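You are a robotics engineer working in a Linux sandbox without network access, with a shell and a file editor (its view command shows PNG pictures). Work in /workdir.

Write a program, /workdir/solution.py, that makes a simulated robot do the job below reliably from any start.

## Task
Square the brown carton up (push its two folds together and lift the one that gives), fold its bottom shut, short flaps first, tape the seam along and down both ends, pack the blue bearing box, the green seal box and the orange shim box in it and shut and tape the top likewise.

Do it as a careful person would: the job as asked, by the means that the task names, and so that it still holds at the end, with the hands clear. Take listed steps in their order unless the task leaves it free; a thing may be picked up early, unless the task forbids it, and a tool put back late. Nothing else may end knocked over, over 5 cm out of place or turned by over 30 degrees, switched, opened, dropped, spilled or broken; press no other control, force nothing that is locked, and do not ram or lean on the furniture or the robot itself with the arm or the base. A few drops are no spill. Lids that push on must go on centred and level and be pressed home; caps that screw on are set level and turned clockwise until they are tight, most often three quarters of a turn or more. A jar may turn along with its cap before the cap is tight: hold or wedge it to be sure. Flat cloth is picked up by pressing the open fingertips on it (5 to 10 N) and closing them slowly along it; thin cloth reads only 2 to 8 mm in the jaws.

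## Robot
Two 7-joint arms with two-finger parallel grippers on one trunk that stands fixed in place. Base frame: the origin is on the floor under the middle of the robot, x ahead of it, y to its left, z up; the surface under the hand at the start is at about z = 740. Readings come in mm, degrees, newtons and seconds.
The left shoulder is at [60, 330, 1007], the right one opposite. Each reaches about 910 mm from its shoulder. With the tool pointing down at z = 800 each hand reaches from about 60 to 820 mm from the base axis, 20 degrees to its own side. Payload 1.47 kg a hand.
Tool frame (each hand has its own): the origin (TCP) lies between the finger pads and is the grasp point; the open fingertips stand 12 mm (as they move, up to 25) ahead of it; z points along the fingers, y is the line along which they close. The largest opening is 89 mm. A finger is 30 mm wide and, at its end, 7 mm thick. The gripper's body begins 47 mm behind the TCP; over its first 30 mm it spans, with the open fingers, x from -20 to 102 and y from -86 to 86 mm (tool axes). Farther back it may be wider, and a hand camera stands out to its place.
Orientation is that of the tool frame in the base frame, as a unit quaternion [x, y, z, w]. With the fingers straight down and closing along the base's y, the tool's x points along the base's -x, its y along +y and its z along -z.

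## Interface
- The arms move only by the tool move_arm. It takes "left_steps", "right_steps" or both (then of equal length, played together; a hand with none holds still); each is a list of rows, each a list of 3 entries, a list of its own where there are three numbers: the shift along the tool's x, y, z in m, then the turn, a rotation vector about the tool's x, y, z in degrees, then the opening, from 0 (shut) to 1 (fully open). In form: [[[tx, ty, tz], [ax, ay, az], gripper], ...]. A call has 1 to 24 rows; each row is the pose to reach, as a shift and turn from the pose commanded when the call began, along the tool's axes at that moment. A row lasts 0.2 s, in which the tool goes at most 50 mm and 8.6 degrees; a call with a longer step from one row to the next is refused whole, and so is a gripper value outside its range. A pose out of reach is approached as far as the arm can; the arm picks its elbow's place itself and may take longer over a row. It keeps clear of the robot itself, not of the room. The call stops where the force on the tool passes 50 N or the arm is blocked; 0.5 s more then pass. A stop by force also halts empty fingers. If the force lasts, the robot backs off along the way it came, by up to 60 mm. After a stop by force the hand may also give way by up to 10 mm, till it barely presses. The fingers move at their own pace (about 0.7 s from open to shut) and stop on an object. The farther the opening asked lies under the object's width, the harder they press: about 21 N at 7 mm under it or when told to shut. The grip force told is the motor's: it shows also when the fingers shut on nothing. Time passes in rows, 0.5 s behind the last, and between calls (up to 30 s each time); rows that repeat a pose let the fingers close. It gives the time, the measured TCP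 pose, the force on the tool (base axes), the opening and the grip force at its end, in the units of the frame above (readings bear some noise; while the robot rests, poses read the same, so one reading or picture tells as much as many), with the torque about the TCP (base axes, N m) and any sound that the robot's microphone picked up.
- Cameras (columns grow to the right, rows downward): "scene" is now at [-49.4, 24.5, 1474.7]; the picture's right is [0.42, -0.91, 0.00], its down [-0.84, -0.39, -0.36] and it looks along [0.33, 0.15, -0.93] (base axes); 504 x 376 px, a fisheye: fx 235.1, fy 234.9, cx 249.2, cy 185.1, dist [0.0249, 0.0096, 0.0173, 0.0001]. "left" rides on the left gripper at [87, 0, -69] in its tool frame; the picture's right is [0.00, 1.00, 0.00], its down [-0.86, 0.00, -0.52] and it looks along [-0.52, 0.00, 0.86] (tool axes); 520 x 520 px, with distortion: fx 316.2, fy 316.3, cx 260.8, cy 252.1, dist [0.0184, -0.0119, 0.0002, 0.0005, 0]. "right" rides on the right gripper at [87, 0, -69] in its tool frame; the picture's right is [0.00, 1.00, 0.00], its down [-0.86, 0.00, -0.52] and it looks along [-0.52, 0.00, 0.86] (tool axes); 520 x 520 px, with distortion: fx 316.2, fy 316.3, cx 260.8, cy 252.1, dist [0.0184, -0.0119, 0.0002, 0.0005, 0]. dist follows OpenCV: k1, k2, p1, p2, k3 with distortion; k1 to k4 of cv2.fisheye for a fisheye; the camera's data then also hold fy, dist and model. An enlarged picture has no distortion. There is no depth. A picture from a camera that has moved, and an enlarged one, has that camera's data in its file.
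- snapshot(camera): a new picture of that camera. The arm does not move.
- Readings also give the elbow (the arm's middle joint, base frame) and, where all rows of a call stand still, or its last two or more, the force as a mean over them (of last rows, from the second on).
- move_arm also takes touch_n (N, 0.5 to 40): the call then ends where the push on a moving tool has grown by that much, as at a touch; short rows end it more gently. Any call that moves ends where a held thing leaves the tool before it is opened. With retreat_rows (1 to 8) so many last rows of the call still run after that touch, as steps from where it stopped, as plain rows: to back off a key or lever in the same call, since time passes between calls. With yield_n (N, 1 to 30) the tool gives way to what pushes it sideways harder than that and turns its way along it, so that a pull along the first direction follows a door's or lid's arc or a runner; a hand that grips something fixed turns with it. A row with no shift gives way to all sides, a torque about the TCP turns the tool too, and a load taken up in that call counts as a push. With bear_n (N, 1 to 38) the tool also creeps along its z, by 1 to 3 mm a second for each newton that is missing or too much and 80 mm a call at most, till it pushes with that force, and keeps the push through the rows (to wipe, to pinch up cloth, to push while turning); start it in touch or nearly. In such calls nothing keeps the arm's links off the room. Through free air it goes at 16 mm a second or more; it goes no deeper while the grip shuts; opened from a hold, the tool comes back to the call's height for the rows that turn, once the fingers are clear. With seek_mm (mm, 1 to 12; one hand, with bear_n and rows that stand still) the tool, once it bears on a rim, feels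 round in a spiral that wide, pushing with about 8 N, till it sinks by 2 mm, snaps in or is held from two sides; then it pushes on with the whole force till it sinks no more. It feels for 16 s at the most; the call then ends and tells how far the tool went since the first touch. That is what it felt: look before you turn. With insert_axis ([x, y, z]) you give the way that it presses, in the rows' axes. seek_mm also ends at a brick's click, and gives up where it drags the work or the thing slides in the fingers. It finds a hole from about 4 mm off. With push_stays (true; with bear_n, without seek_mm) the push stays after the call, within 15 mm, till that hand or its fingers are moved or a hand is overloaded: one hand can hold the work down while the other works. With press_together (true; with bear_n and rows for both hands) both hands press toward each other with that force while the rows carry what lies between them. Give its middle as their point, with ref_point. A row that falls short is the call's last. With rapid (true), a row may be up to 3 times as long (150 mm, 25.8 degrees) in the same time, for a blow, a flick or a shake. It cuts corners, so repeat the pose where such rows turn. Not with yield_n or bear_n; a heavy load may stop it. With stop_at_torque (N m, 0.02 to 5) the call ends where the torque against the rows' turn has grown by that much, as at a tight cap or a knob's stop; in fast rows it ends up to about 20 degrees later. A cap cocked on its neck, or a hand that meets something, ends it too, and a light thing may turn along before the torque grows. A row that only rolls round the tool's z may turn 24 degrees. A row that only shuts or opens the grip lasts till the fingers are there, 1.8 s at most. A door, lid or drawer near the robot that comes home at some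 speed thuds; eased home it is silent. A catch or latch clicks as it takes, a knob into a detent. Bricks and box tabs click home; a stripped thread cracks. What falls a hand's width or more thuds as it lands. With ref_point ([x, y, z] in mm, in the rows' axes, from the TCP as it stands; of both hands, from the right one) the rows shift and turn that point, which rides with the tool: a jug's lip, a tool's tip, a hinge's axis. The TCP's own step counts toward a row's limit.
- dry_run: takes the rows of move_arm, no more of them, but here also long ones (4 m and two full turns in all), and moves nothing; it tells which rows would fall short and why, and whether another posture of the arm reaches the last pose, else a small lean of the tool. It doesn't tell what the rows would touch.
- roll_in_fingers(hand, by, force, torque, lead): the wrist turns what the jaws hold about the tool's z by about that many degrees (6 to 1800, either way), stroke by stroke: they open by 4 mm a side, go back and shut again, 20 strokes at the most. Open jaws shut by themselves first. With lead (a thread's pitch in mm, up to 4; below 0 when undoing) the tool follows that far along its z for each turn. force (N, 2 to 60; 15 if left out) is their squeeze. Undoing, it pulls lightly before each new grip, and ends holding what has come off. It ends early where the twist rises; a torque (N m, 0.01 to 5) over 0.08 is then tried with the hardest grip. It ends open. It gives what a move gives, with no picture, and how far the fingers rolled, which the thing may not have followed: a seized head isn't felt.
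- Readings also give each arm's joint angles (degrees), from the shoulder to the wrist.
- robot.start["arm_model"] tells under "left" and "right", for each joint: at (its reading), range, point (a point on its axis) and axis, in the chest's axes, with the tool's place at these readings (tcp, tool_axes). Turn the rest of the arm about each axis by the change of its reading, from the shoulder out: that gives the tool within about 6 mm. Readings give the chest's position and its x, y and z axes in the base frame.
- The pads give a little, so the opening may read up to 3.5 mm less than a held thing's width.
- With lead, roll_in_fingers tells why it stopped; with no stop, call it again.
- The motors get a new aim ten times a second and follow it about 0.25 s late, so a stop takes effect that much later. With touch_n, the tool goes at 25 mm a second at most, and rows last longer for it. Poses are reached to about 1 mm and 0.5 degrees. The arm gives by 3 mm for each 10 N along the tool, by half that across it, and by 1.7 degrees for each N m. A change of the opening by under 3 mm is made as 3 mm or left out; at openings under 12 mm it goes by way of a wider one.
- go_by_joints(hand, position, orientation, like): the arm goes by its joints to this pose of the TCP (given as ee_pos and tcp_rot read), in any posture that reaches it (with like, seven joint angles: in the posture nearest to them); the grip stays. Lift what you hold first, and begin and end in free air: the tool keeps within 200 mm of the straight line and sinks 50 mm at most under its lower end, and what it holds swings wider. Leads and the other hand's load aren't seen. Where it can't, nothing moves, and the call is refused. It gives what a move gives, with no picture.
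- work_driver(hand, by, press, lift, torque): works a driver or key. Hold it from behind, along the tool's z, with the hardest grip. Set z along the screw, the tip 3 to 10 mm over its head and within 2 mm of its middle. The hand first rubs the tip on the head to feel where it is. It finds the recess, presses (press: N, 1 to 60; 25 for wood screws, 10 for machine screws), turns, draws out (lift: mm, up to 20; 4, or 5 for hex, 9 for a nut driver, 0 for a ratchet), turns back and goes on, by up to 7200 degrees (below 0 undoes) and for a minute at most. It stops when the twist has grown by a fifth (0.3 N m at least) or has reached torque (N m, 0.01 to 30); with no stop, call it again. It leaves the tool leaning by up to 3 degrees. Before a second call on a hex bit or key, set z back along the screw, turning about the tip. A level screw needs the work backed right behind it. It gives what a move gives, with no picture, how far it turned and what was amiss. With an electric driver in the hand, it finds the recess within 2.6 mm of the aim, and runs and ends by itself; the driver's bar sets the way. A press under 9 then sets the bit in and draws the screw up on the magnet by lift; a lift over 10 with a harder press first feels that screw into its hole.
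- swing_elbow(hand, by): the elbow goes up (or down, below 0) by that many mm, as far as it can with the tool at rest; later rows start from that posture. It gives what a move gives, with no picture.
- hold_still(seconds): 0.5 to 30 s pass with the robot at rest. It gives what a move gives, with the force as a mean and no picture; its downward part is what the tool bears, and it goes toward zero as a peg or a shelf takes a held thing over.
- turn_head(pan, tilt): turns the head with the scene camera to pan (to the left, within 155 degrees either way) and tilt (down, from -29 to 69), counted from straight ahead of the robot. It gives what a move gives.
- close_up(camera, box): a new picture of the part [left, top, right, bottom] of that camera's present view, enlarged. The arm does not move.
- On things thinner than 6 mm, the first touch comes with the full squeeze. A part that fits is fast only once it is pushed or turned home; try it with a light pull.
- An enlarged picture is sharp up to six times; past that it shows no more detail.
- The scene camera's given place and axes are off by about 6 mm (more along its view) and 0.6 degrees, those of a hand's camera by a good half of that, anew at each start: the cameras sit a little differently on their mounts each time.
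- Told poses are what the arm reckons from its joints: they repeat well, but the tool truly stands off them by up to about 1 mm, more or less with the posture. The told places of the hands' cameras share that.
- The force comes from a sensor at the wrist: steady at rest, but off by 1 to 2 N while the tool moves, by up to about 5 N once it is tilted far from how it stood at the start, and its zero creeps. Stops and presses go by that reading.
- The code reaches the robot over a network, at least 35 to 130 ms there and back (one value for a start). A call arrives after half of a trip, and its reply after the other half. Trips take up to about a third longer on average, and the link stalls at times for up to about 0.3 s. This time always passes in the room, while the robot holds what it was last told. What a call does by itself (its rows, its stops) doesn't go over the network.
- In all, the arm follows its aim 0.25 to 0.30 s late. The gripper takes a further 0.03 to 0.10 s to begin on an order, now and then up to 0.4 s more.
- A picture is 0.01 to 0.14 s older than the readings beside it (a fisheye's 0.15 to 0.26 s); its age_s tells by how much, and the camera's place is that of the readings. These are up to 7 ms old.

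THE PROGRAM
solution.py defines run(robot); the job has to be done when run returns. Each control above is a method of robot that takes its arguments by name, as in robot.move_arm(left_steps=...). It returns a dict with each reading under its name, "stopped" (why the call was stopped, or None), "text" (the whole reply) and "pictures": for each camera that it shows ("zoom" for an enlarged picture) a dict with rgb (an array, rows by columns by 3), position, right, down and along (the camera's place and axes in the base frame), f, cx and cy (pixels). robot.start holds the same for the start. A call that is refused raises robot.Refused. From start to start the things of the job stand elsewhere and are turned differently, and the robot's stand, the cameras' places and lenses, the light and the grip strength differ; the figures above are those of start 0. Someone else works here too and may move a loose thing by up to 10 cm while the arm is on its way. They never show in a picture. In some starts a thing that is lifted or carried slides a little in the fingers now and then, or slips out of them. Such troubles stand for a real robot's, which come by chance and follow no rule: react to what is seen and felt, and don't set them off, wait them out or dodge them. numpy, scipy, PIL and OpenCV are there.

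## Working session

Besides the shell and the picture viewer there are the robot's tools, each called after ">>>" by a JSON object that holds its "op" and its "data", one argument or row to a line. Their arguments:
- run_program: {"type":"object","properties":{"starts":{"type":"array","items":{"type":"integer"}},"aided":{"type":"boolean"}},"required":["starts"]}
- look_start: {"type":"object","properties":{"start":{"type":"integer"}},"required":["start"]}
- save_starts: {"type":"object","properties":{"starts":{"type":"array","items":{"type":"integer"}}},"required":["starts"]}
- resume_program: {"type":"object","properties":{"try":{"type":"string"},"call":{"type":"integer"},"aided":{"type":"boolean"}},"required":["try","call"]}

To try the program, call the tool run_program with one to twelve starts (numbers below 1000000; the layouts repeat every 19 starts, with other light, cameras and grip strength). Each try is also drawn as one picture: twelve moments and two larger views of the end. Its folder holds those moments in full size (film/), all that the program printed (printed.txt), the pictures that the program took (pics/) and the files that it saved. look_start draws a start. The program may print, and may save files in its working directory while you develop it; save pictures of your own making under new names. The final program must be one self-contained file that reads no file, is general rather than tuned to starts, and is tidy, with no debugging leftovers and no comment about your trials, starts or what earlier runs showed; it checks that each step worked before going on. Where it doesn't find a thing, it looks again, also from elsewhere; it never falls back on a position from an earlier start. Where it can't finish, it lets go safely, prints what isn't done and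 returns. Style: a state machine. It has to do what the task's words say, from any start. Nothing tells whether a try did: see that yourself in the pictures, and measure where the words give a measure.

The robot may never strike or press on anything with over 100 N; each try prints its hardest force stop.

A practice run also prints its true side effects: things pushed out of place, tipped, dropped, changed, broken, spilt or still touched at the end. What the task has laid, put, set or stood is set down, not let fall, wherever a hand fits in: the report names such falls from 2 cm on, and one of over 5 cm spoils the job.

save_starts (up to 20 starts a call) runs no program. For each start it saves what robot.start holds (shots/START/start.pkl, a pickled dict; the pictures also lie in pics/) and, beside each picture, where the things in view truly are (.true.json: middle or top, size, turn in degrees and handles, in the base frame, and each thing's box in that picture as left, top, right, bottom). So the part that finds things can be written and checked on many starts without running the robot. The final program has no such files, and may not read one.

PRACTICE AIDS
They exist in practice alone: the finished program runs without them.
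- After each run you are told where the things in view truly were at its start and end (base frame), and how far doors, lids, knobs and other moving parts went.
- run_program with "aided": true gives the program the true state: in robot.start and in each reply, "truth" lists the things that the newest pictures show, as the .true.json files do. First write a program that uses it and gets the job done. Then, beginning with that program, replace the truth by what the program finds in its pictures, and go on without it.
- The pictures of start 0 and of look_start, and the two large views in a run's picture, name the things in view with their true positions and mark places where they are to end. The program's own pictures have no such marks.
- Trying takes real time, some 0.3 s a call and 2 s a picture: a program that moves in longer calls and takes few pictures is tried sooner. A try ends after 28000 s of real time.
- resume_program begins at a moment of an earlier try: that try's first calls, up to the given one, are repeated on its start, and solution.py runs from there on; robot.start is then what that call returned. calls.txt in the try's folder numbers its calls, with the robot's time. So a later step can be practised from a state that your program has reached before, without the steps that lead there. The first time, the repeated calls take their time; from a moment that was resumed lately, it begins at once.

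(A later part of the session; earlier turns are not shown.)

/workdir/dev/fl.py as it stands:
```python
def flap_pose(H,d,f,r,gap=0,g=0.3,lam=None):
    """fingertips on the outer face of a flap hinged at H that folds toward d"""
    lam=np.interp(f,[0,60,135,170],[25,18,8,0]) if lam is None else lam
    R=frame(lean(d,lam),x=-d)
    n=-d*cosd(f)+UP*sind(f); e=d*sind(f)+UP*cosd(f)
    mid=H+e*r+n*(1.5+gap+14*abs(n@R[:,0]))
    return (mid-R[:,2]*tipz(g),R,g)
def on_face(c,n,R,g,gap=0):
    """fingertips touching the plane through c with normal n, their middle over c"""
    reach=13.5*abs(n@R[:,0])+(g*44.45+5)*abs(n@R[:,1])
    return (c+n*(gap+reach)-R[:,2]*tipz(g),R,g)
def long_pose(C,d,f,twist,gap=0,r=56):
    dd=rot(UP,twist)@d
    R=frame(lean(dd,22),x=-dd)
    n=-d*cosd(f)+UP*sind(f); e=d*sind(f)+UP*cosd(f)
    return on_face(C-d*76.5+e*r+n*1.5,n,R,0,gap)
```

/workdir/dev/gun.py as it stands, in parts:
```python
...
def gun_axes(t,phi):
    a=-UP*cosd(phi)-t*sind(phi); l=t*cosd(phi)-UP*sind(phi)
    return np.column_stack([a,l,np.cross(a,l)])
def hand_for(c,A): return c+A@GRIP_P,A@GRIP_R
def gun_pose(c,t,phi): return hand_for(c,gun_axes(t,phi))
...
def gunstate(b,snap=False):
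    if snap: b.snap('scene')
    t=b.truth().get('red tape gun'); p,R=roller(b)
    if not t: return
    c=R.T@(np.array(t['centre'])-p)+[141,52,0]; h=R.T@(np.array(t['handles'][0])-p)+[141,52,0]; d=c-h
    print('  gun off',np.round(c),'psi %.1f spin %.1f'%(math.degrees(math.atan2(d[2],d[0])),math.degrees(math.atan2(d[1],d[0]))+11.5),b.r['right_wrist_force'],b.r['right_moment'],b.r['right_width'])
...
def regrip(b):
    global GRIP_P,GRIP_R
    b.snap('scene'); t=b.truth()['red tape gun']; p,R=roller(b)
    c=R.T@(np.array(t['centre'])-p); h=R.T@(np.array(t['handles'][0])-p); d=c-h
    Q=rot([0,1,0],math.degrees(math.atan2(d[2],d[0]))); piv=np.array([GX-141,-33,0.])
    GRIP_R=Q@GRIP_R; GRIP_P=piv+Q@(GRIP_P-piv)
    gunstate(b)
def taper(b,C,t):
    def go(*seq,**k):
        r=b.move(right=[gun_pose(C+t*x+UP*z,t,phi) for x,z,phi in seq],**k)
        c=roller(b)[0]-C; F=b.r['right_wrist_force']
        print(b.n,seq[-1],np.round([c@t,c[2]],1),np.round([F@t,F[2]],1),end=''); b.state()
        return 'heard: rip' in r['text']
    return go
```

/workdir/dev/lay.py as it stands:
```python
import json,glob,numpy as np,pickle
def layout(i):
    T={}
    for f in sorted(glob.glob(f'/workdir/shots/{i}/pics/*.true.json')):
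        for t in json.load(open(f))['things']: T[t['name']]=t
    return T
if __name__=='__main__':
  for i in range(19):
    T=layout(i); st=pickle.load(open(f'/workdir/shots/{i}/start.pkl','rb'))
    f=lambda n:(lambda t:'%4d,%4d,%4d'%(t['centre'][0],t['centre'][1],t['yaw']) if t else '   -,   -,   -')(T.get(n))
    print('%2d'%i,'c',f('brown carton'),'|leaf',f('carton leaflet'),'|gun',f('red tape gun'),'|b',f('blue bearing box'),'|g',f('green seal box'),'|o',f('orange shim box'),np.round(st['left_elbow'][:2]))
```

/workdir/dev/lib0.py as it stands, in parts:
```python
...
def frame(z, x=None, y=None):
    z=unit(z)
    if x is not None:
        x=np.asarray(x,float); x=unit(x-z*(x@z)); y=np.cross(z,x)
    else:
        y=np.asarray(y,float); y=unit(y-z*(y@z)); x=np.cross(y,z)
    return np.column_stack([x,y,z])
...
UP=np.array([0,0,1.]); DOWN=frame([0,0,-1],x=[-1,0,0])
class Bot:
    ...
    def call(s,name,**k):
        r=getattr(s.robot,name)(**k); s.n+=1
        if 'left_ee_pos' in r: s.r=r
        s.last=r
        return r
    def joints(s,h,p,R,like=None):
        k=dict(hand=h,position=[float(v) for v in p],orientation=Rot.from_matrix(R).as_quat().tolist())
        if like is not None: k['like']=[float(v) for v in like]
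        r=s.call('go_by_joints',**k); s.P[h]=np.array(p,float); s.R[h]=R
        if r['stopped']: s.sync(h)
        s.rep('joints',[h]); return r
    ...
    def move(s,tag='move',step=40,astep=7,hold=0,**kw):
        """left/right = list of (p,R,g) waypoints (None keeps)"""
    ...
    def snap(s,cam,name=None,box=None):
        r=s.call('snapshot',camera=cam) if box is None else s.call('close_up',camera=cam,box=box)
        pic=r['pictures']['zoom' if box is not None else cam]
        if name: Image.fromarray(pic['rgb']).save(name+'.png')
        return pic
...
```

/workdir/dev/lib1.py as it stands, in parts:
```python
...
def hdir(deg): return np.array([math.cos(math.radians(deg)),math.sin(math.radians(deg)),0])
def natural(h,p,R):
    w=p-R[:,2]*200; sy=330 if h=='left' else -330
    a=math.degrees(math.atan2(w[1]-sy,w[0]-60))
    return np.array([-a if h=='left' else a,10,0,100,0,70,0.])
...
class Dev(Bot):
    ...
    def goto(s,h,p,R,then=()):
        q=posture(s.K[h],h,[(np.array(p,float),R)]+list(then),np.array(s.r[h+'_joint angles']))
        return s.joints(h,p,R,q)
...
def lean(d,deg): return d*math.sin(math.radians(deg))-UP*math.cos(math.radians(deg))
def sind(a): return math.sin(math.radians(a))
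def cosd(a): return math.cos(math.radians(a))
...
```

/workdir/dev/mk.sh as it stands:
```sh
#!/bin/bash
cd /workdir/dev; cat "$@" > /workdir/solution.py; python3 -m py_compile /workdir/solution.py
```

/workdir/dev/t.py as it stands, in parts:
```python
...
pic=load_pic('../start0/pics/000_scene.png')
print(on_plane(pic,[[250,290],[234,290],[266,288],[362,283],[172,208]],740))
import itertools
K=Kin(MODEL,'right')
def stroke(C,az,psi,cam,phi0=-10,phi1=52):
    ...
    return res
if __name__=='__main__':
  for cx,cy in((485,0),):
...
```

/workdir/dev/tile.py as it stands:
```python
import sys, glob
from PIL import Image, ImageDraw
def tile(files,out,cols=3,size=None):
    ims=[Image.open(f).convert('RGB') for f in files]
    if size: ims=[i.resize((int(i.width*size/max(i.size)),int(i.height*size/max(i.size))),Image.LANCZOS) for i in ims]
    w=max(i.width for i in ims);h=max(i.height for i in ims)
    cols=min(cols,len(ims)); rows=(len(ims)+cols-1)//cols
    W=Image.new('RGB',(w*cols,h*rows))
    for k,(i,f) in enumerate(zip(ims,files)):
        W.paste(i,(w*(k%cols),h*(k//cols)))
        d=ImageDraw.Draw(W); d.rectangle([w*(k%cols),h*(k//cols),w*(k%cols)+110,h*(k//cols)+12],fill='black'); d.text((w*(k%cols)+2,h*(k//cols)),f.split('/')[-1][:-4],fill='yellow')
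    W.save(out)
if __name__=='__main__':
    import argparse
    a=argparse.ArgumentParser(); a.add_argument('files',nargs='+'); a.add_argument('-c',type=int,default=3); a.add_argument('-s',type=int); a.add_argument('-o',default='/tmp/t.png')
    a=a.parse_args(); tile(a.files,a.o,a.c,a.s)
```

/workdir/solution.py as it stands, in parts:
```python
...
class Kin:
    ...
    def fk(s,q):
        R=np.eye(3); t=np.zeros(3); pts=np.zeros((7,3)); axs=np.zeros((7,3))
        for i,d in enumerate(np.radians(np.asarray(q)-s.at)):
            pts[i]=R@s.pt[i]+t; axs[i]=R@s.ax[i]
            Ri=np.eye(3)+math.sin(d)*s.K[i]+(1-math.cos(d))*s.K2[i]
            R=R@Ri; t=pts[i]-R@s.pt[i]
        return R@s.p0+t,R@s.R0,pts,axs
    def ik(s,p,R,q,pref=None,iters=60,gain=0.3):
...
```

```bash
cd /workdir/dev; cat > t2.py <<'E'
exec(open('t.py').read().split("if __name__")[0].replace("print(on_plane","(on_plane"))
def test2(C,az,psi,phi0):
    P=stroke(C,az,psi,1,phi0); q=np.array([50,10,0,120,-105,70,-60.]); i0=len(P)//2
    q,e=K.ik(*P[i0],q,q.copy()); qs=[q]; E=e
    for p,R in P[i0+1:]:
        q,e=K.ik(p,R,qs[-1],iters=20); qs.append(q); E=max(E,e)
    for p,R in P[i0-1::-1]:
        q,e=K.ik(p,R,qs[0],iters=20); qs.insert(0,q); E=max(E,e)
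    qs=np.array(qs); pts=[K.fk(q)[2] for q in qs]
    lb=min(np.linalg.norm(p[4][:2]-[60,330]) for p in pts)
    w=min(np.linalg.norm(p[4]-[60,-330,1007]) for p in pts)
    return 'e%.0f q4 %d..%d q5 %d q6 %d w %d lb %d'%(E,qs[:,3].min(),qs[:,3].max(),qs[:,4].min(),qs[:,5].min(),w,lb)
for cx,cy in((485,-40),(485,0),(485,40),(520,0),(520,40)):
  for az in(70,80,90,100):
    print(cx,cy,az,' | '.join(test2(np.array([cx,cy,z]),az,psi,0) for psi in(0,12) for z in(914,843)))
E
time python3 t2.py; grep -n "too\|reach\|body" ../runs/02[0-2]_start14/printed.txt | cut -c1-260 | head; sed -n '/^def run/,$p' ../runs/021_start14/solution.py; cut -c1-200 ../runs/021_start14/printed.txt | head -30
```

```text
485 -40 70 e0 q4 64..166 q5 -100 q6 77 w 209 lb 274 | e0 q4 62..166 q5 -101 q6 80 w 207 lb 274 | e0 q4 35..163 q5 -91 q6 67 w 223 lb 269 | e0 q4 38..166 q5 -97 q6 68 w 210 lb 271
485 -40 80 e0 q4 82..169 q5 -122 q6 61 w 195 lb 251 | e0 q4 81..170 q5 -125 q6 67 w 188 lb 249 | e0 q4 66..165 q5 -110 q6 51 w 215 lb 238 | e0 q4 67..168 q5 -119 q6 53 w 200 lb 239
485 -40 90 e0 q4 96..166 q5 -146 q6 47 w 210 lb 245 | e0 q4 96..169 q5 -150 q6 55 w 195 lb 241 | e0 q4 85..161 q5 -132 q6 36 w 236 lb 223 | e0 q4 86..164 q5 -144 q6 39 w 219 lb 221
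485 -40 100 e0 q4 110..160 q5 -169 q6 36 w 242 lb 258 | e0 q4 109..164 q5 -173 q6 47 w 221 lb 251 | e0 q4 100..153 q5 -153 q6 22 w 274 lb 229 | e0 q4 101..157 q5 -167 q6 29 w 253 lb 224
485 0 70 e0 q4 43..160 q5 -96 q6 81 w 242 lb 260 | e0 q4 40..160 q5 -97 q6 83 w 241 lb 260 | e37 q4 18..157 q5 -87 q6 69 w 254 lb 254 | e54 q4 -3..160 q5 -92 q6 71 w 242 lb 252
485 0 80 e0 q4 68..164 q5 -115 q6 66 w 220 lb 233 | e0 q4 67..165 q5 -117 q6 71 w 216 lb 232 | e0 q4 46..160 q5 -104 q6 55 w 238 lb 222 | e0 q4 48..163 q5 -112 q6 57 w 225 lb 223
485 0 90 e0 q4 86..163 q5 -137 q6 51 w 225 lb 221 | e0 q4 85..165 q5 -141 q6 59 w 214 lb 218 | e0 q4 72..158 q5 -125 q6 39 w 250 lb 201 | e0 q4 73..161 q5 -135 q6 43 w 234 lb 200
485 0 100 e0 q4 100..158 q5 -160 q6 39 w 251 lb 229 | e0 q4 100..161 q5 -164 q6 50 w 233 lb 223 | e0 q4 90..151 q5 -147 q6 25 w 283 lb 200 | e0 q4 91..155 q5 -158 q6 32 w 262 lb 197
485 40 70 e27 q4 -3..153 q5 -175 q6 84 w 276 lb 240 | e30 q4 -2..153 q5 -175 q6 86 w 276 lb 247 | e91 q4 38..151 q5 -85 q6 73 w 286 lb 239 | e73 q4 1..153 q5 -88 q6 74 w 275 lb 227
485 40 80 e0 q4 50..158 q5 -109 q6 69 w 249 lb 219 | e0 q4 48..159 q5 -111 q6 74 w 246 lb 218 | e23 q4 8..155 q5 -99 q6 58 w 264 lb 206 | e19 q4 12..157 q5 -106 q6 60 w 252 lb 209
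485 40 90 e0 q4 73..159 q5 -130 q6 55 w 246 lb 201 | e0 q4 72..160 q5 -133 q6 62 w 238 lb 198 | e0 q4 55..154 q5 -119 q6 43 w 268 lb 183 | e0 q4 56..157 q5 -127 q6 47 w 254 lb 183
485 40 100 e0 q4 90..155 q5 -152 q6 42 w 265 lb 202 | e0 q4 89..158 q5 -155 q6 52 w 251 lb 197 | e0 q4 78..149 q5 -141 q6 28 w 295 lb 175 | e0 q4 79..153 q5 -150 q6 34 w 277 lb 173
520 0 70 e0 q4 20..156 q5 -101 q6 77 w 261 lb 293 | e1358 q4 -3..156 q5 -108 q6 76 w 260 lb 85 | e58 q4 7..153 q5 -92 q6 66 w 273 lb 280 | e53 q4 17..155 q5 -97 q6 68 w 263 lb 284
520 0 80 e0 q4 63..159 q5 -120 q6 62 w 246 lb 265 | e0 q4 61..160 q5 -123 q6 68 w 241 lb 264 | e0 q4 35..155 q5 -110 q6 51 w 265 lb 254 | e0 q4 38..157 q5 -117 q6 54 w 253 lb 256
520 0 90 e0 q4 82..157 q5 -142 q6 49 w 256 lb 250 | e0 q4 81..159 q5 -145 q6 57 w 245 lb 247 | e0 q4 68..152 q5 -130 q6 36 w 282 lb 231 | e0 q4 69..155 q5 -139 q6 40 w 266 lb 231
520 0 100 e0 q4 97..151 q5 -164 q6 38 w 283 lb 252 | e0 q4 97..155 q5 -166 q6 49 w 266 lb 247 | e0 q4 87..144 q5 -153 q6 22 w 317 lb 226 | e0 q4 88..149 q5 -162 q6 30 w 296 lb 223
520 40 70 e47 q4 8..150 q5 -175 q6 81 w 292 lb 276 | e45 q4 9..150 q5 -175 q6 83 w 291 lb 279 | e96 q4 26..147 q5 -89 q6 69 w 303 lb 267 | e100 q4 34..149 q5 -93 q6 71 w 293 lb 267
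520 40 80 e0 q4 41..154 q5 -115 q6 66 w 272 lb 252 | e0 q4 37..154 q5 -117 q6 71 w 268 lb 252 | e41 q4 -3..150 q5 -105 q6 55 w 288 lb 240 | e35 q4 -3..153 q5 -111 q6 57 w 277 lb 240
520 40 90 e0 q4 69..153 q5 -135 q6 52 w 275 lb 232 | e0 q4 67..155 q5 -138 q6 60 w 266 lb 230 | e0 q4 49..149 q5 -124 q6 39 w 297 lb 215 | e0 q4 50..151 q5 -132 q6 44 w 284 lb 216
520 40 100 e0 q4 87..149 q5 -156 q6 40 w 296 lb 228 | e0 q4 86..152 q5 -159 q6 51 w 282 lb 224 | e0 q4 75..142 q5 -146 q6 25 w 328 lb 204 | e0 q4 76..146 q5 -154 q6 32 w 309 lb 202
../runs/020_start14/printed.txt:3:  gun in tool: centre [ 44. -18.   0.] psi 0.7 spin 1.2 [0.0, -0.2, -4.0] [-0.04, 0.17, -0.03] 22.0
../runs/020_start14/printed.txt:6:      right hand out of reach, approached as far as the arm can: row 15 (row 15: the arm would meet the robot's body; short by 24.0 mm and 0.0 degrees)
../runs/020_start14/printed.txt:7:  gun in tool: centre [ 45. -18.   1.] psi 0.5 spin 1.3 [0.3, -0.5, -3.4] [-0.02, 0.22, 0.04] 22.0
../runs/021_start14/printed.txt:14:      right hand out of reach, approached as far as the arm can: row 1 (row 1: the arm would meet the robot's body; short by 4.0 mm and 0.0 degrees)
../runs/021_start14/printed.txt:16:  gun in tool: centre [ 350. -314.  -24.] psi 140.0 spin 117.5 [0.2, -0.5, 0.7] [0.02, 0.19, 0.05] 22.0
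../runs/022_start14/printed.txt:12:  gun in tool: centre [ 45. -18.   1.] psi 0.3 spin 0.7 [-0.1, -3.6, -3.2] [-0.53, 0.19, 0.03] 22.0
../runs/022_start14/printed.txt:17:      right hand out of reach, approached as far as the arm can: row 1 (row 1: the arm would meet the robot's body; short by 4.0 mm and 0.0 degrees)
../runs/022_start14/printed.txt:19:  gun in tool: centre [ 44. -23.   0.] psi 0.2 spin -5.1 [0.1, -7.7, 1.5] [-1.24, 0.26, -0.01] 25.6
def run(robot):
    b=Dev(robot); b.quiet=True; b.holding=True; b.snap('scene')
    t=hdir(87); C=np.array([483.5,-40,916.])
    def go(*seq,**k):
        b.move(right=[gun_pose(C+t*x+UP*z,t,phi) for x,z,phi in seq],**k)
        p,R=b.meas('right'); c=p+R@[141-GX,33,0]-C
        print(b.n,seq[-1],np.round([c@t,c[2]],1),b.r['right_wrist_force'],b.r['right_moment'],b.r['left_wrist_force'],end=''); b.state()
    go((-140,-55,-8),hold=3)
    for x in(-130,-126,-123,-120,-117): 
        go((x,-55,-8),step=3,hold=3)
    for z in(-45,-30,-15,0):
        go((-118,z,-8),step=4,hold=3)
    gunstate(b)
    b.snap('scene',box=[240,110,340,210])
    go((-117,6,-5),(-113,9,0),step=3,hold=3)
    for x in(-100,-80,-50):
        go((x,9,5),step=4,hold=3)
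    gunstate(b)
    b.snap('scene',box=[240,110,340,210])
2 (-140, -55, -8) [-138.5  -54.1] [0.1, -1.8, 1.0] [0.02, 0.18, 0.05] [-0.3, -0.4, 6.8]  S  bB=86 bT=1 fB=87 fT=1 lB=91 lw=90 rB=92 ([407, -37, 864], -93.0, 90)
3 (-130, -55, -8) [-129.  -54.] [0.3, -2.1, 1.0] [0.01, 0.21, 0.1] [-0.5, -0.5, 6.7]  S  bB=86 bT=1 fB=87 fT=1 lB=91 lw=90 rB=92 ([407, -37, 864], -93.0, 90)
4 (-126, -55, -8) [-125.7  -53.9] [0.5, -1.5, 1.2] [0.0, 0.19, 0.0] [-0.2, -0.1, 6.7]  S  bB=86 bT=1 fB=87 fT=1 lB=91 lw=90 rB=92 ([407, -37, 864], -93.0, 90)
5 (-123, -55, -8) [-121.8  -54.3] [0.2, -1.8, 0.9] [-0.03, 0.18, 0.06] [-0.4, 0.0, 7.0]  S  bB=86 bT=1 fB=87 fT=1 lB=91 lw=90 rB=92 ([407, -37, 864], -93.0, 90)
6 (-120, -55, -8) [-119.4  -53.9] [0.0, -1.9, 3.0] [-0.03, 0.19, -0.01] [-0.1, -0.2, 6.7]  S  bB=86 bT=1 fB=87 fT=1 lB=91 lw=90 rB=92 ([407, -37, 864], -93.0, 90)
7 (-117, -55, -8) [-116.7  -53.6] [0.2, -2.1, 3.3] [-0.04, 0.13, -0.01] [-0.2, -0.1, 6.8]  S  bB=86 bT=1 fB=87 fT=1 lB=91 lw=90 rB=92 ([407, -37, 864], -93.0, 90)
8 (-118, -45, -8) [-116.9  -43.2] [0.8, -1.3, 2.5] [-0.01, 0.16, -0.03] [-0.3, 0.0, 6.8]  S  bB=86 bT=1 fB=87 fT=1 lB=91 lw=90 rB=92 ([407, -37, 864], -93.0, 90)
9 (-118, -30, -8) [-116.3  -29.4] [0.5, -0.4, 0.6] [0.02, 0.18, 0.02] [-0.3, -0.1, 6.6]  S  bB=86 bT=1 fB=87 fT=1 lB=91 lw=90 rB=92 rT=1 ([407, -37, 864], -93.0, 90)
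10 (-118, -15, -8) [-116.8  -14.4] [0.3, -0.1, 0.7] [0.03, 0.21, -0.01] [-0.1, -0.2, 6.9]  S  bB=86 bT=1 fB=87 fT=1 lB=91 lw=90 rB=92 rT=1 ([407, -37, 864], -93.0, 90)
11 (-118, 0, -8) [-117.     0.8] [0.4, -0.3, 0.6] [0.02, 0.17, 0.01] [-0.2, 0.1, 6.6]  S  bB=86 bT=1 fB=87 fT=1 lB=91 lw=90 rB=92 rT=1 ([407, -37, 864], -93.0, 90)
13 (-113, 9, 0) [-111.9   10.2] [0.5, 0.0, 0.3] [0.02, 0.12, -0.03] [0.0, 0.0, 6.7]  S  bB=86 bT=1 fB=87 fT=1 lB=91 lw=90 rB=92 ([407, -37, 864], -93.0, 90)
14 (-100, 9, 5) [-99.    9.8] [0.5, -0.1, 0.8] [0.03, 0.21, -0.02] [-0.2, -0.1, 6.8]  S  bB=86 bT=1 fB=87 fT=1 lB=91 lw=90 rB=92 ([407, -37, 864], -93.0, 90)
15 (-80, 9, 5) [-79.5  10.4] [0.2, -0.4, 0.9] [0.03, 0.23, 0.04] [-0.3, 0.0, 6.9]  S  bB=86 bT=1 fB=87 fT=1 lB=91 lw=90 rB=92 ([407, -37, 864], -93.0, 90)
      right hand out of reach, approached as far as the arm can: row 1 (row 1: the arm would meet the robot's body; short by 4.0 mm and 0.0 degrees)
16 (-50, 9, 5) [-79.4  10.4] [0.2, -0.5, 0.7] [0.02, 0.19, 0.05] [-0.3, 0.1, 6.8]  S  bB=86 bT=1 fB=87 fT=1 lB=91 lw=90 rB=92 ([407, -37, 864], -93.0, 90)
  gun in tool: centre [ 350. -314.  -24.] psi 140.0 spin 117.5 [0.2, -0.5, 0.7] [0.02, 0.19, 0.05] 22.0
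real	0m3.613s
user	0m3.399s
sys	0m0.060s
```

```bash
cd /workdir; sed -n '/^def run/,$p' runs/020_start14/solution.py; cut -c1-200 runs/020_start14/printed.txt; cut -c1-220 runs/022_start14/printed.txt | sed -n '10,22p'; grep -n "^def pick_gun" -A14 runs/020_start14/solution.py
```

```text
def run(robot):
    b=Dev(robot); b.quiet=True; b.snap('scene')
    t=hdir(87); C=np.array([483.5,-40,916.])
    hold_flaps(b,C,t); say(b,'held'); print(b.r['left_ee_pos'],b.P['left'])
    pick_gun(b,np.array([534,-492,769.]),hdir(1)); gunstate(b,True); joints(b)
    p,R=gun_pose(C-t*175-UP*55,t,-25)
    b.move(right=[(p+UP*40,R),(p,R)],hold=2); gunstate(b,True); joints(b)
    b.snap('scene',box=[200,70,400,270])
5 143.2 held [-0.6, -1.0, 7.6] [0.4, 0.3, 0.5]  S  bB=86 bT=1 fB=87 lB=91 lw=91 rB=92 ([407, -38, 864], -93.0, 90)
[488.2, 23.9, 943.6] [486.87  24.4  939.05]
  gun in tool: centre [ 44. -18.   0.] psi 0.7 spin 1.2 [0.0, -0.2, -4.0] [-0.04, 0.17, -0.03] 22.0
  left [  1.   6.  28. 120.  28.  47.  97.] [136.0, 304.0, 1293.9]
  right [-34.  13.   2. 113.  70. 116.  50.] [158.0, -391.9, 1281.1]
      right hand out of reach, approached as far as the arm can: row 15 (row 15: the arm would meet the robot's body; short by 24.0 mm and 0.0 degrees)
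  gun in tool: centre [ 45. -18.   1.] psi 0.5 spin 1.3 [0.3, -0.5, -3.4] [-0.02, 0.22, 0.04] 22.0
  left [  1.   6.  28. 120.  28.  47.  97.] [136.0, 304.0, 1293.9]
  right [-47. -72.  69. 168. 176.  35.  92.] [-90.8, -95.9, 1113.9]
10 (-118, -15, -8) [-122.9  -15.6] [0.4, -4.3, -3.0] [-0.57, 0.21, 0.09] [-0.5, 1.2, 7.0]   
11 (-118, 0, -8) [-122.5   -0.7] [-0.1, -3.6, -3.2] [-0.53, 0.19, 0.03] [-0.4, 1.2, 6.8]   
  gun in tool: centre [ 45. -18.   1.] psi 0.3 spin 0.7 [-0.1, -3.6, -3.2] [-0.53, 0.19, 0.03] 22.0
      heard: rip
13 (-113, 9, 0) [-115.3    9.6] [0.6, -3.3, -2.8] [-0.43, 0.17, 0.0] [-0.2, 1.4, 6.9]   
14 (-100, 9, 5) [-109.5   10.5] [0.0, -7.2, -0.6] [-1.1, 0.29, 0.02] [0.1, 2.8, 6.3]   c=([407, -34, 864], -93.0, 90)
15 (-80, 9, 5) [-91.   11.1] [0.0, -7.6, 1.5] [-1.24, 0.24, -0.02] [-0.2, 3.9, 6.7]   
      right hand out of reach, approached as far as the arm can: row 1 (row 1: the arm would meet the robot's body; short by 4.0 mm and 0.0 degrees)
16 (-50, 9, 5) [-91.   11.1] [0.1, -7.7, 1.5] [-1.24, 0.26, -0.01] [-0.5, 3.9, 6.5]   
  gun in tool: centre [ 44. -23.   0.] psi 0.2 spin -5.1 [0.1, -7.7, 1.5] [-1.24, 0.26, -0.01] 25.6
323:def pick_gun(b,O,a):
324-    l=np.cross(a,UP); G=O+a*GX+l*19; R=frame(-UP,x=a)
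325-    b.move(right=[(G+UP*200,frame(-UP,x=l))])
326-    b.move(right=[(G+UP*60,R,0.6)],hold=1)
327-    b.move(right=[(G,)],step=15,hold=1)
328-    b.move(right=[(G,None,0)],hold=3); b.holding=True
329-    W=G-R[:,2]*200
330-    path=[]
331-    for r in np.linspace(0,90,7)[1:]:
332-        Rr=rot(a,r)@R
333-        path.append((W+UP*(25 if r<20 else 30)+Rr[:,2]*200,Rr))
334-    b.move(right=path,step=48,astep=8)
335-    b.move(right=[(b.P['right']+UP*100,rot(-l,90)@b.R['right'])])
336-def hold_flaps(b,C,t,x=55,deep=3):
337-    R=frame(lean(-t,25),x=t); c=C+t*x
```

```bash
cd /workdir/dev; cat > t2.py <<'E'
exec(open('t.py').read().split("if __name__")[0].replace("print(on_plane","(on_plane"))
def stroke(C,az,psi,cam,phi0=-45,phi1=60):
    t=hdir(az); GR=frame([sind(psi),0,cosd(psi)],x=[cam,0,0]); GP=np.array([-45-141,-33,0.])-GR[:,2]*5
    seq=[(-150,-55,phi0),(-125,-55,phi0),(-125,0,phi0),(-113,12,-15),(-60,12,5),(0,12,10),(50,12,20),(113,12,40),(125,0,phi1),(125,-60,phi1),(125,-60,38),(160,-60,38)]
    out=[]
    for a,b in zip(seq,seq[1:]):
        for f in (0,.33,.67):
            x,z,phi=np.array(a)*(1-f)+np.array(b)*f; A=gun_axes(t,phi)
            out.append((C+t*x+UP*z+A@GP,A@GR))
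    return out
def test2(C,az,psi):
    P=stroke(C,az,psi,-1); q=np.array([20,20,0,150,-10,-70,0.]); i0=len(P)//2-3
    q,e=K.ik(*P[i0],q,q.copy()); qs=[q]; E=e
    for p,R in P[i0+1:]:
        q,e=K.ik(p,R,qs[-1],iters=20); qs.append(q); E=max(E,e)
    for p,R in P[i0-1::-1]:
        q,e=K.ik(p,R,qs[0],iters=20); qs.insert(0,q); E=max(E,e)
    qs=np.array(qs); pts=[K.fk(q)[2] for q in qs]
    lb=min(np.linalg.norm(p[4][:2]-[60,330]) for p in pts)
    w=min(np.linalg.norm(p[4]-[60,-330,1007]) for p in pts)
    return 'e%.0f q4 %d..%d q6 %d..%d w %d lb %d wz %d'%(E,qs[:,3].min(),qs[:,3].max(),qs[:,5].min(),qs[:,5].max(),w,lb,min(p[4][2] for p in pts))
for cx,cy in((490,-60),(490,-20),(520,-20)):
  for az in(105,115,125):
    for psi in(0,12): print(cx,cy,az,psi,' | '.join(test2(np.array([cx,cy,z]),az,psi)  for z in(914,843)))
from lay import layout
for i in range(19):
    g=layout(i).get('red tape gun')
    if not g: continue
    a=hdir(g['yaw']); p=np.array(g['centre'])-a*45+np.cross(a,UP)*19; R=frame(-UP,x=-a); o=[]
    for q3 in(-30,0,30):
      for q7 in(-150,150):
        q=natural('right',p,R); q[2]=q3; q[0]-=q3*.7; q[6]=q7
        q,e=K.ik(p,R,q)
        if e<1: o.append(str(q[[2,4,6]].astype(int)))
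    print(i,g['centre'][:2],g['yaw'],*o)
E
time python3 t2.py
```

```text
490 -60 105 0 e0 q4 94..161 q6 -94..-63 w 234 lb 177 wz 892 | e14 q4 90..160 q6 -95..-79 w 238 lb 187 wz 821
490 -60 105 12 e0 q4 74..161 q6 -89..-38 w 235 lb 132 wz 932 | e0 q4 74..163 q6 -90..-55 w 224 lb 137 wz 858
490 -60 115 0 e0 q4 113..157 q6 -88..-61 w 254 lb 225 wz 893 | e0 q4 110..157 q6 -92..-77 w 255 lb 237 wz 820
490 -60 115 12 e1 q4 99..157 q6 -95..-37 w 256 lb 161 wz 938 | e0 q4 99..160 q6 -86..-54 w 242 lb 176 wz 860
490 -60 125 0 e0 q4 114..157 q6 -89..-61 w 257 lb 291 wz 895 | e0 q4 110..156 q6 -92..-77 w 258 lb 302 wz 821
490 -60 125 12 e0 q4 104..156 q6 -83..-37 w 259 lb 259 wz 926 | e0 q4 103..159 q6 -89..-54 w 246 lb 247 wz 860
490 -20 105 0 e0 q4 79..159 q6 -93..-63 w 244 lb 142 wz 891 | e23 q4 75..158 q6 -95..-78 w 250 lb 149 wz 821
490 -20 105 12 e0 q4 50..159 q6 -91..-40 w 243 lb 109 wz 936 | e0 q4 48..161 q6 -89..-55 w 235 lb 110 wz 858
490 -20 115 0 e0 q4 102..154 q6 -86..-61 w 271 lb 182 wz 892 | e0 q4 99..154 q6 -92..-76 w 272 lb 193 wz 820
490 -20 115 12 e0 q4 86..154 q6 -88..-38 w 272 lb 122 wz 936 | e0 q4 85..156 q6 -82..-53 w 259 lb 133 wz 859
490 -20 125 0 e0 q4 117..152 q6 -85..-61 w 280 lb 248 wz 894 | e0 q4 113..152 q6 -88..-75 w 281 lb 259 wz 821
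490 -20 125 12 e0 q4 109..152 q6 -91..-37 w 281 lb 186 wz 939 | e0 q4 107..154 q6 -84..-53 w 268 lb 202 wz 862
520 -20 105 0 e0 q4 77..153 q6 -88..-62 w 273 lb 165 wz 891 | e8 q4 72..152 q6 -95..-74 w 278 lb 171 wz 820
520 -20 105 12 e0 q4 44..153 q6 -83..-40 w 273 lb 137 wz 933 | e0 q4 42..155 q6 -84..-54 w 263 lb 138 wz 858
520 -20 115 0 e0 q4 101..149 q6 -82..-60 w 298 lb 197 wz 892 | e0 q4 97..148 q6 -87..-74 w 299 lb 208 wz 820
520 -20 115 12 e0 q4 85..148 q6 -82..-38 w 299 lb 138 wz 935 | e0 q4 84..151 q6 -78..-52 w 286 lb 148 wz 859
520 -20 125 0 e0 q4 110..147 q6 -82..-60 w 304 lb 258 wz 894 | e0 q4 106..147 q6 -85..-73 w 305 lb 268 wz 821
520 -20 125 12 e0 q4 100..147 q6 -84..-38 w 304 lb 195 wz 941 | e0 q4 99..149 q6 -80..-52 w 293 lb 210 wz 861
0 [505.0, -498.0] 15.0 [-21  12 129] [  0   0 139] [ 22 -13 148]
1 [583.0, -304.0] 20.0 [  47  -36 -175] [-21  15 148] [  47  -36 -175] [  0   0 158] [  47  -37 -175] [ 20 -14 169]
2 [597.0, -416.0] -2.0 [  28  -21 -175] [-22  16 158] [  28  -21 -175] [ -1   0 169] [  28  -21 -175] [  9  -6 175]
3 [512.0, -388.0] 34.0 [-22  12 124] [  0   0 133] [ 23 -12 142]
4 [542.0, -341.0] 6.0 [  35  -21 -175] [-23  13 159] [  35  -21 -175] [  0   0 169] [  35  -21 -175] [ 13  -7 175]
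5 [620.0, -419.0] -11.0 [   9   -7 -175] [-23  17 167] [   9   -7 -175] [ -9   7 175] [  23  -17 -167] [ -9   7 175]
6 [624.0, -440.0] 30.0 [-19  16 123] [  1   0 135] [ 21 -18 146]
8 [642.0, -345.0] -4.0 [   7   -6 -175] [-22  18 168] [   7   -6 -175] [-10   8 175] [  22  -18 -166] [-10   8 175]
9 [571.0, -485.0] -1.0 [  44  -35 -175] [-22  15 149] [  44  -35 -175] [  0   0 160] [  44  -35 -175] [ 20 -14 171]
10 [564.0, -451.0] 10.0 [  57  -47 -175] [-21  15 141] [  57  -47 -175] [  0   0 152] [  57  -47 -175] [ 21 -14 162]
12 [617.0, -420.0] -11.0 [   9   -7 -175] [-23  17 167] [   9   -7 -175] [ -9   6 175] [  23  -17 -167] [ -9   6 175]
13 [440.0, -404.0] 5.0 [-27   3 156] [  0   0 158] [  77  -35 -175] [ 27  -3 161]
14 [534.0, -492.0] 1.0 [  53  -41 -175] [-22  14 145] [  53  -41 -175] [  0   0 155] [  53  -41 -175] [ 21 -13 165]
16 [571.0, -428.0] 35.0 [-19  14 118] [  1   0 129] [ 22 -16 140]
17 [628.0, -457.0] 0.0 [  36  -30 -175] [-21  17 152] [  36  -30 -175] [ -1   0 163] [  36  -30 -175] [ 19 -15 175]
real	0m2.637s
user	0m2.336s
sys	0m0.155s
```

```bash
cd /workdir/dev; cat > e2.py <<'E'
def run(robot):
    b=Bot(robot); b.quiet=True
    b.move(left=[(None,None,0)],right=[(None,None,0)],hold=5)
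    print(b.r['left_gripper_force'],b.r['right_gripper_force'])
    b.call('turn_head',pan=0,tilt=50); b.snap('scene')
E
./mk.sh lib0.py e2.py; for i in 0 1 2 3 4 5 6 7 8 9 10 11 12 13 14 15 16 17 18; do python3 - <<E
import pickle
s=pickle.load(open('/workdir/shots/$i/start.pkl','rb'))
print($i,s['left_ee_pos'],s['left_elbow'],s['right_ee_pos'],s['head pan, tilt'],[round(x) for x in s['left_joint angles']])
E
done; python3 -c "
import pickle
s=pickle.load(open('/workdir/shots/3/start.pkl','rb')); print(s.keys()); print(s['text'][:1500])"
```

```text
0 [462.5, 217.8, 1066.2] [62.1, 366.9, 1301.9] [610.9, -262.2, 980.6] [25.1, 68.8] [49, -14, -29, 113, -7, 79, -158]
1 [379.9, 264.0, 1058.9] [-4.1, 446.9, 1273.0] [380.3, -90.3, 1061.3] [26.9, 57.7] [51, -35, -29, 129, -16, 83, -152]
2 [414.4, 205.9, 1046.5] [15.1, 357.1, 1300.0] [620.5, -236.2, 981.9] [-17.7, 45.5] [25, -20, -5, 124, -2, 76, -159]
3 [400.9, 230.9, 1062.2] [17.0, 416.0, 1289.0] [456.4, -72.8, 1014.7] [4.1, 57.6] [50, -28, -26, 124, -12, 81, -152]
4 [387.9, 252.2, 1051.3] [-9.0, 410.0, 1285.1] [460.8, -42.6, 1028.5] [17.9, 52.7] [39, -30, -20, 129, -10, 80, -156]
5 [408.7, 216.8, 1055.7] [6.8, 361.1, 1298.0] [411.9, -211.0, 1082.2] [-3.0, 53.3] [25, -22, -6, 124, -2, 78, -160]
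6 [426.9, 240.6, 1005.1] [18.0, 352.2, 1301.2] [427.3, -178.2, 1050.8] [2.8, 51.3] [20, -19, -6, 130, -2, 69, -164]
7 [470.4, 226.7, 993.6] [71.0, 361.0, 1302.9] [411.8, -211.8, 1071.6] [25.2, 43.6] [50, -12, -33, 123, -7, 67, -160]
8 [412.7, 208.8, 1061.4] [32.0, 401.9, 1295.0] [456.3, -78.3, 1003.9] [-15.1, 28.9] [51, -23, -26, 122, -10, 80, -151]
9 [403.5, 227.1, 1037.5] [-0.9, 364.0, 1295.9] [433.6, -161.6, 1017.9] [-3.3, 50.4] [25, -24, -7, 128, -3, 75, -161]
10 [401.9, 229.2, 1041.2] [-3.1, 366.0, 1295.9] [436.7, -152.6, 1021.6] [30.6, 36.4] [25, -24, -7, 128, -3, 76, -161]
11 [413.6, 208.4, 1069.2] [12.9, 358.9, 1300.2] [379.7, -96.6, 1067.6] [18.3, 55.1] [26, -21, -6, 121, -2, 80, -159]
12 [417.7, 199.3, 1036.6] [20.2, 354.0, 1301.0] [434.5, -159.4, 1048.2] [-19.4, 50.6] [26, -19, -5, 125, -2, 74, -158]
13 [421.6, 190.0, 1070.2] [33.0, 368.0, 1301.0] [434.7, -157.6, 1072.3] [9.9, 58.9] [38, -18, -14, 118, -5, 80, -155]
14 [464.4, 263.2, 987.7] [57.0, 365.9, 1303.1] [551.5, -178.1, 982.6] [38.1, 61.8] [40, -14, -29, 126, -7, 66, -165]
15 [382.8, 260.0, 1077.8] [-31.1, 357.1, 1288.9] [383.1, -80.8, 1079.5] [-2.1, 49.1] [15, -29, -2, 126, -1, 83, -167]
16 [420.6, 194.7, 1051.6] [23.0, 353.0, 1302.0] [441.4, -139.0, 1040.8] [-8.8, 53.7] [26, -18, -5, 122, -2, 77, -158]
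17 [421.9, 189.7, 1061.5] [33.9, 367.9, 1301.1] [488.5, -241.1, 1000.9] [8.0, 53.9] [39, -18, -15, 119, -5, 79, -154]
18 [481.3, 230.8, 988.3] [74.9, 339.1, 1304.0] [425.7, -181.8, 1073.7] [-0.6, 45.7] [32, -8, -18, 122, -3, 66, -165]
dict_keys(['stopped', 'text', 'clock', 'left_ee_pos', 'left_tcp_rot', 'left_wrist_force', 'left_moment', 'left_width', 'left_gripper_force', 'left_joint angles', 'left_elbow', 'right_ee_pos', 'right_tcp_rot', 'right_wrist_force', 'right_moment', 'right_width', 'right_gripper_force', 'right_joint angles', 'right_elbow', 'chest position', 'chest axes', 'head pan, tilt', 'pictures', 'arm_model'])
clock: 0.0
left_ee_pos: [400.9, 230.9, 1062.2]
left_tcp_rot: [0.0, 1.0, 0.0, 0.0]
left_wrist_force: [0.0, 0.0, 0.0]
left_moment: [0.0, 0.0, 0.0]
left_width: 88.7
left_gripper_force: 0.1
left_joint angles: [49.5, -27.5, -26.2, 124.4, -11.9, 80.8, -152.1]
left_elbow: [17.0, 416.0, 1289.0]
right_ee_pos: [456.4, -72.8, 1014.7]
right_tcp_rot: [0.0, 1.0, 0.0, -0.001]
right_wrist_force: [0.0, 0.0, 0.0]
right_moment: [0.0, 0.0, 0.0]
right_width: 88.7
right_gripper_force: 0.1
right_joint angles: [29.0, -0.9, 4.0, 110.0, 0.1, 70.9, -147.1]
right_elbow: [100.1, -303.9, 1300.8]
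chest position: [-0.2, -0.1, 1007.2]
chest axes: [[1.0, 0.0, 0.0], [0.0, 1.0, 0.0], [0.0, 0.0, 1.0]]
head pan, tilt: [4.1, 57.6]
```

```bash
cd /workdir/dev; cat > gun2.py <<'E'
GX=-42
def set_grip(psi):
    global GRIP_R,GRIP_P
    GRIP_R=frame([sind(psi),0,cosd(psi)],x=[-1,0,0]); GRIP_P=np.array([GX-141,19-52,0.])
def pick2(b,O,a):
    set_grip(0)
    l=np.cross(a,UP); A=np.column_stack([a,l,-UP]); G,R=hand_for(O+a*141+l*52,A)
    q=natural('right',G+UP*200,R); q[2]=-20; q[0]+=14; q[6]=150
    q,e=b.K['right'].ik(G+UP*200,R,q)
    b.joints('right',G+UP*200,R,q); b.qpick=q; b.gpick=(G,R)
    b.snap('right')
    b.move(right=[(G+UP*60,R,0.5)],hold=1)
    b.snap('right')
    b.move(right=[(G,)],step=15,hold=1)
    b.move(right=[(G,None,0)],hold=3); b.holding=True
    b.snap('right'); print('grip',b.r['right_gripper_force'],b.r['clock']); gunstate(b,True)
def ready(b,C,t):
    G,R=b.gpick
    b.move(right=[(G+UP*200,R)],step=50); print(b.r['clock'])
    p,R=gun_pose(C-t*190+UP*60,t,-30)
    q,e=b.K['right'].ik(p,R,np.array([0,20,0,130,-40,-75,40.]))
    b.joints('right',p,R,q); print(b.r['clock'],q); gunstate(b,True); joints(b); b.snap('right')
E
cat > e2.py <<'E'
def run(robot):
    b=Dev(robot); b.quiet=True; b.call('turn_head',pan=0,tilt=50)
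    t=hdir(120); s=np.cross(-UP,t)
    pick2(b,np.array([505,-498,769.]),hdir(15))
    C=np.array([495,-30,914.]); ready(b,C,t)
    b.goto('left',np.array([450,200,1050.]),frame(-UP,x=t))
    regrip(b)
    for z in(914,843):
        C=np.array([495,-30,z]); go=taper(b,C,t)
        go((-150,40,-30),(-150,-55,-45),(-125,-55,-45)); joints(b)
        go((-125,0,-45),(-113,12,-15),(-60,12,5),(0,12,10))
        if z>900: b.move(left=[(np.array([600,150,1100.]),frame(lean(-s,25),x=s))])
        go((50,12,20),(113,12,40),(125,0,58),(125,-60,58)); joints(b)
        go((125,-60,38),(160,-60,38),(160,40,38),(0,60,0))
    gunstate(b,True)
    G,R=b.gpick
    b.joints('right',G+UP*200,R,b.qpick); gunstate(b,True); b.snap('right')
    b.call('hold_still',seconds=2); gunstate(b,True); b.snap('right')
E
./mk.sh lib0.py kin.py cam.py model.py lib1.py sq.py fl.py gun.py gun2.py e2.py
```

```text
(no output)
```

>>> {"op": "run_program", "data": {
  "starts": [0],
  "aided": true
}}

```text
start 0: the program crashed; ended at 55 s after 26 calls; force stops 0; side effects: sp gun is still touched; picture: runs/028_start0/film.png
truly, at the start (base frame, mm): brown carton middle [600.0, -51.0, 742.0], turned -120.0 degrees; blue bearing box middle [419.0, 307.0, 758.0], turned -114.0 degrees; brown carton inside top [564.0, -30.0, 818.0], turned -120.0 degrees; green seal box middle [444.0, 88.0, 750.0], turned 119.0 degrees; orange shim box middle [585.0, 159.0, 752.0], turned -59.0 degrees; brown carton back top flap middle [600.0, -224.0, 751.0], turned to 0.0 degrees (shut 90.0, open 0.0); brown carton back wall middle [526.0, -181.0, 751.0], turned to 178.0 degrees (shut 90.0, open 0.0); brown carton front top flap middle [675.0, -94.0, 742.0], turned to 0.0 degrees (shut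 90.0, open 0.0); brown carton back bottom flap middle [451.0, -137.0, 751.0], turned to 0.0 degrees (shut 90.0, open 0.0); brown carton left top flap middle [689.0, -61.0, 748.0], turned to 0.0 degrees (shut 90.0, open 0.0); red tape gun middle [505.0, -498.0, 769.0], turned 15.0 degrees; brown carton left wall middle [618.0, -20.0, 748.0], turned to 2.0 degrees (shut 90.0, open 0.0); brown carton front bottom flap middle [526.0, -8.0, 742.0], turned to 0.0 degrees (shut 90.0, open 0.0); brown carton left bottom flap middle [546.0, 21.0, 748.0], turned to 0.0 degrees (shut 90.0, open 0.0); carton leaflet middle [903.0, -39.0, 873.0], turned -87.0 degrees
truly, at the end (base frame, mm): brown carton middle [600.0, -51.0, 742.0], turned -120.0 degrees; blue bearing box middle [419.0, 307.0, 758.0], turned -114.0 degrees; brown carton inside top [564.0, -30.0, 818.0], turned -120.0 degrees; green seal box middle [444.0, 88.0, 750.0], turned 119.0 degrees; orange shim box middle [585.0, 159.0, 752.0], turned -59.0 degrees; red tape gun middle [390.0, 141.0, 989.0], turned -60.0 degrees; brown carton left bottom flap middle [546.0, 21.0, 748.0], turned to 0.0 degrees (shut 90.0, open 0.0); brown carton front bottom flap middle [526.0, -8.0, 742.0], turned to 0.0 degrees (shut 90.0, open 0.0); brown carton left wall middle [618.0, -20.0, 748.0], turned to 2.0 degrees (shut 90.0, open 0.0); brown carton left top flap middle [689.0, -61.0, 748.0], turned to 0.0 degrees (shut 90.0, open 0.0); brown carton back bottom flap middle [451.0, -137.0, 751.0], turned to 0.0 degrees (shut 90.0, open 0.0); brown carton front top flap middle [675.0, -94.0, 742.0], turned to 0.0 degrees (shut 90.0, open 0.0)
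truly, parts that move: brown carton back top flap turns from 90 (shut) to 0 (open) degrees: 0 at the start, 0 to 0 on the way, 0 at the end; brown carton back wall turns from 90 (shut) to 0 (open) degrees: 178 at the start, 178 to 178 on the way, 178 at the end; brown carton front top flap turns from 90 (shut) to 0 (open) degrees: 0 at the start, 0 to 0 on the way, 0 at the end; brown carton back bottom flap turns from 90 (shut) to 0 (open) degrees: 0 at the start, 0 to 0 on the way, 0 at the end; brown carton left top flap turns from 90 (shut) to 0 (open) degrees: 0 at the start, 0 to 0 on the way, 0 at the end; brown carton left wall turns from 90 (shut) to 0 (open) degrees: 2 at the start, 2 to 2 on the way, 2 at the end; brown carton front bottom flap turns from 90 (shut) to 0 (open) degrees: 0 at the start, 0 to 0 on the way, 0 at the end; brown carton left bottom flap turns from 90 (shut) to 0 (open) degrees: 0 at the start, 0 to 0 on the way, 0 at the end
-2. -14.  18. 117.   5.  76. 134.] [38.1, 313.2, 1303.2]
  right [ 97. -58. -94. 129.  18.  14. -40.] [143.0, -571.0, 1160.0]
17 (0, 12, 10) [ 0.  12.6] [ 0.2 -4.6]   
      left hand out of reach, approached as far as the arm can: row 14 (row 14: the arm is stretched; short by 9.0 mm and 5.0 degrees)
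      right hand out of reach, approached as far as the arm can: row 7 (row 7: the arm would meet the other arm; short by 7.0 mm and 1.0 degrees)
19 (125, -60, 58) [110.1  12.1] [ 0.  -4.7]   
  left [  5.  49.  21.  25.   4. 123.  58.] [310.1, 289.9, 1164.0]
  right [-28. -38.  81. 121. -31.  27.  38.] [-69.1, -203.0, 1242.9]
      right hand out of reach, approached as far as the arm can: row 1 (row 1: the arm would meet the other arm; short by 32.0 mm and 0.0 degrees)
20 (0, 60, 0) [109.2   7.7] [-0.  -4.5]   
21 (-125, -55, -45) [-124.4  -56.4] [-0.  -4.7]   
  left [  5.  48.  21.  25.   4. 123.  58.] [309.0, 289.9, 1164.9]
  right [  99.  -75. -103.  129.  -22.   10.  -18.] [155.9, -603.9, 1071.0]
22 (0, 12, 10) [ 2.2 11.3] [-0.1 -4.5]   
      right hand out of reach, approached as far as the arm can: row 9 (row 9: the arm would meet the other arm; short by 17.0 mm and 4.0 degrees)
23 (125, -60, 58) [118.3   3.6] [ 0.1 -4.4]   
  left [  5.  48.  21.  25.   4. 123.  58.] [309.0, 291.2, 1165.0]
  right [-39. -46.  98. 119. -39.  29.  50.] [-75.1, -156.0, 1207.0]
      right hand out of reach, approached as far as the arm can: row 6 (row 6: the arm would meet the other arm; short by 26.0 mm and 0.0 degrees)
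24 (0, 60, 0) [159.9  14.2] [-0.2 -4.5]   
  gun off [12.  2. -6.] psi -0.7 spin 1.3 [-0.3, -0.4, -4.5] [0.26, 0.04, 0.05] 22.0
Traceback (most recent call last):
  File "solution.py", line 408, in run
    b.joints('right',G+UP*200,R,b.qpick); gunstate(b,True); b.snap('right')
    ~~~~~~~~^^^^^^^^^^^^^^^^^^^^^^^^^^^^
  File "solution.py", line 37, in joints
    r=s.call('go_by_joints',**k); s.P[h]=np.array(p,float); s.R[h]=R
  File "solution.py", line 30, in call
    r=getattr(s.robot,name)(**k); s.n+=1
Refused: it found no way there; nothing moved
```

```bash
cd /workdir; head -12 runs/028_start0/printed.txt | cut -c1-200; python3 dev/tile.py runs/028_start0/pics/0*_right.png -c 4 -s 400; ls runs/028_start0/pics | grep png
```

```text
grip 20.7 13.3
  gun off [0. 2. 0.] psi 0.1 spin 1.0 [0.0, 0.6, 0.9] [0.05, -0.01, 0.06] 22.0
15.1
19.8 [-11.61  18.14  -6.66 123.06 -54.06 -66.42  61.98]
  gun off [ 6.  1. 26.] psi 33.5 spin -1.0 [-0.3, -0.8, -4.6] [-0.08, 0.06, 0.07] 22.0
  left [  49.  -14.  -29.  113.   -7.   79. -158.] [62.0, 365.8, 1302.0]
  right [ 97. -72. -79. 138.   7. -26. -46.] [142.8, -597.0, 1107.9]
  gun off [13.  1. -5.] psi 0.0 spin 1.0 [-0.3, -0.9, -4.6] [-0.09, 0.07, 0.1] 22.0
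16 (-125, -55, -45) [-125.3  -55.2] [ 0.  -4.7]   lw=2 c=([600, -51, 742], -120.0, 0)
  left [ -2. -14.  18. 117.   5.  76. 134.] [38.1, 313.2, 1303.2]
  right [ 97. -58. -94. 129.  18.  14. -40.] [143.0, -571.0, 1160.0]
17 (0, 12, 10) [ 0.  12.6] [ 0.2 -4.6]   
000_left.png
000_right.png
000_scene.png
004_right.png
006_right.png
010_right.png
011_scene.png
015_scene.png
016_right.png
019_scene.png
033_scene.png
```

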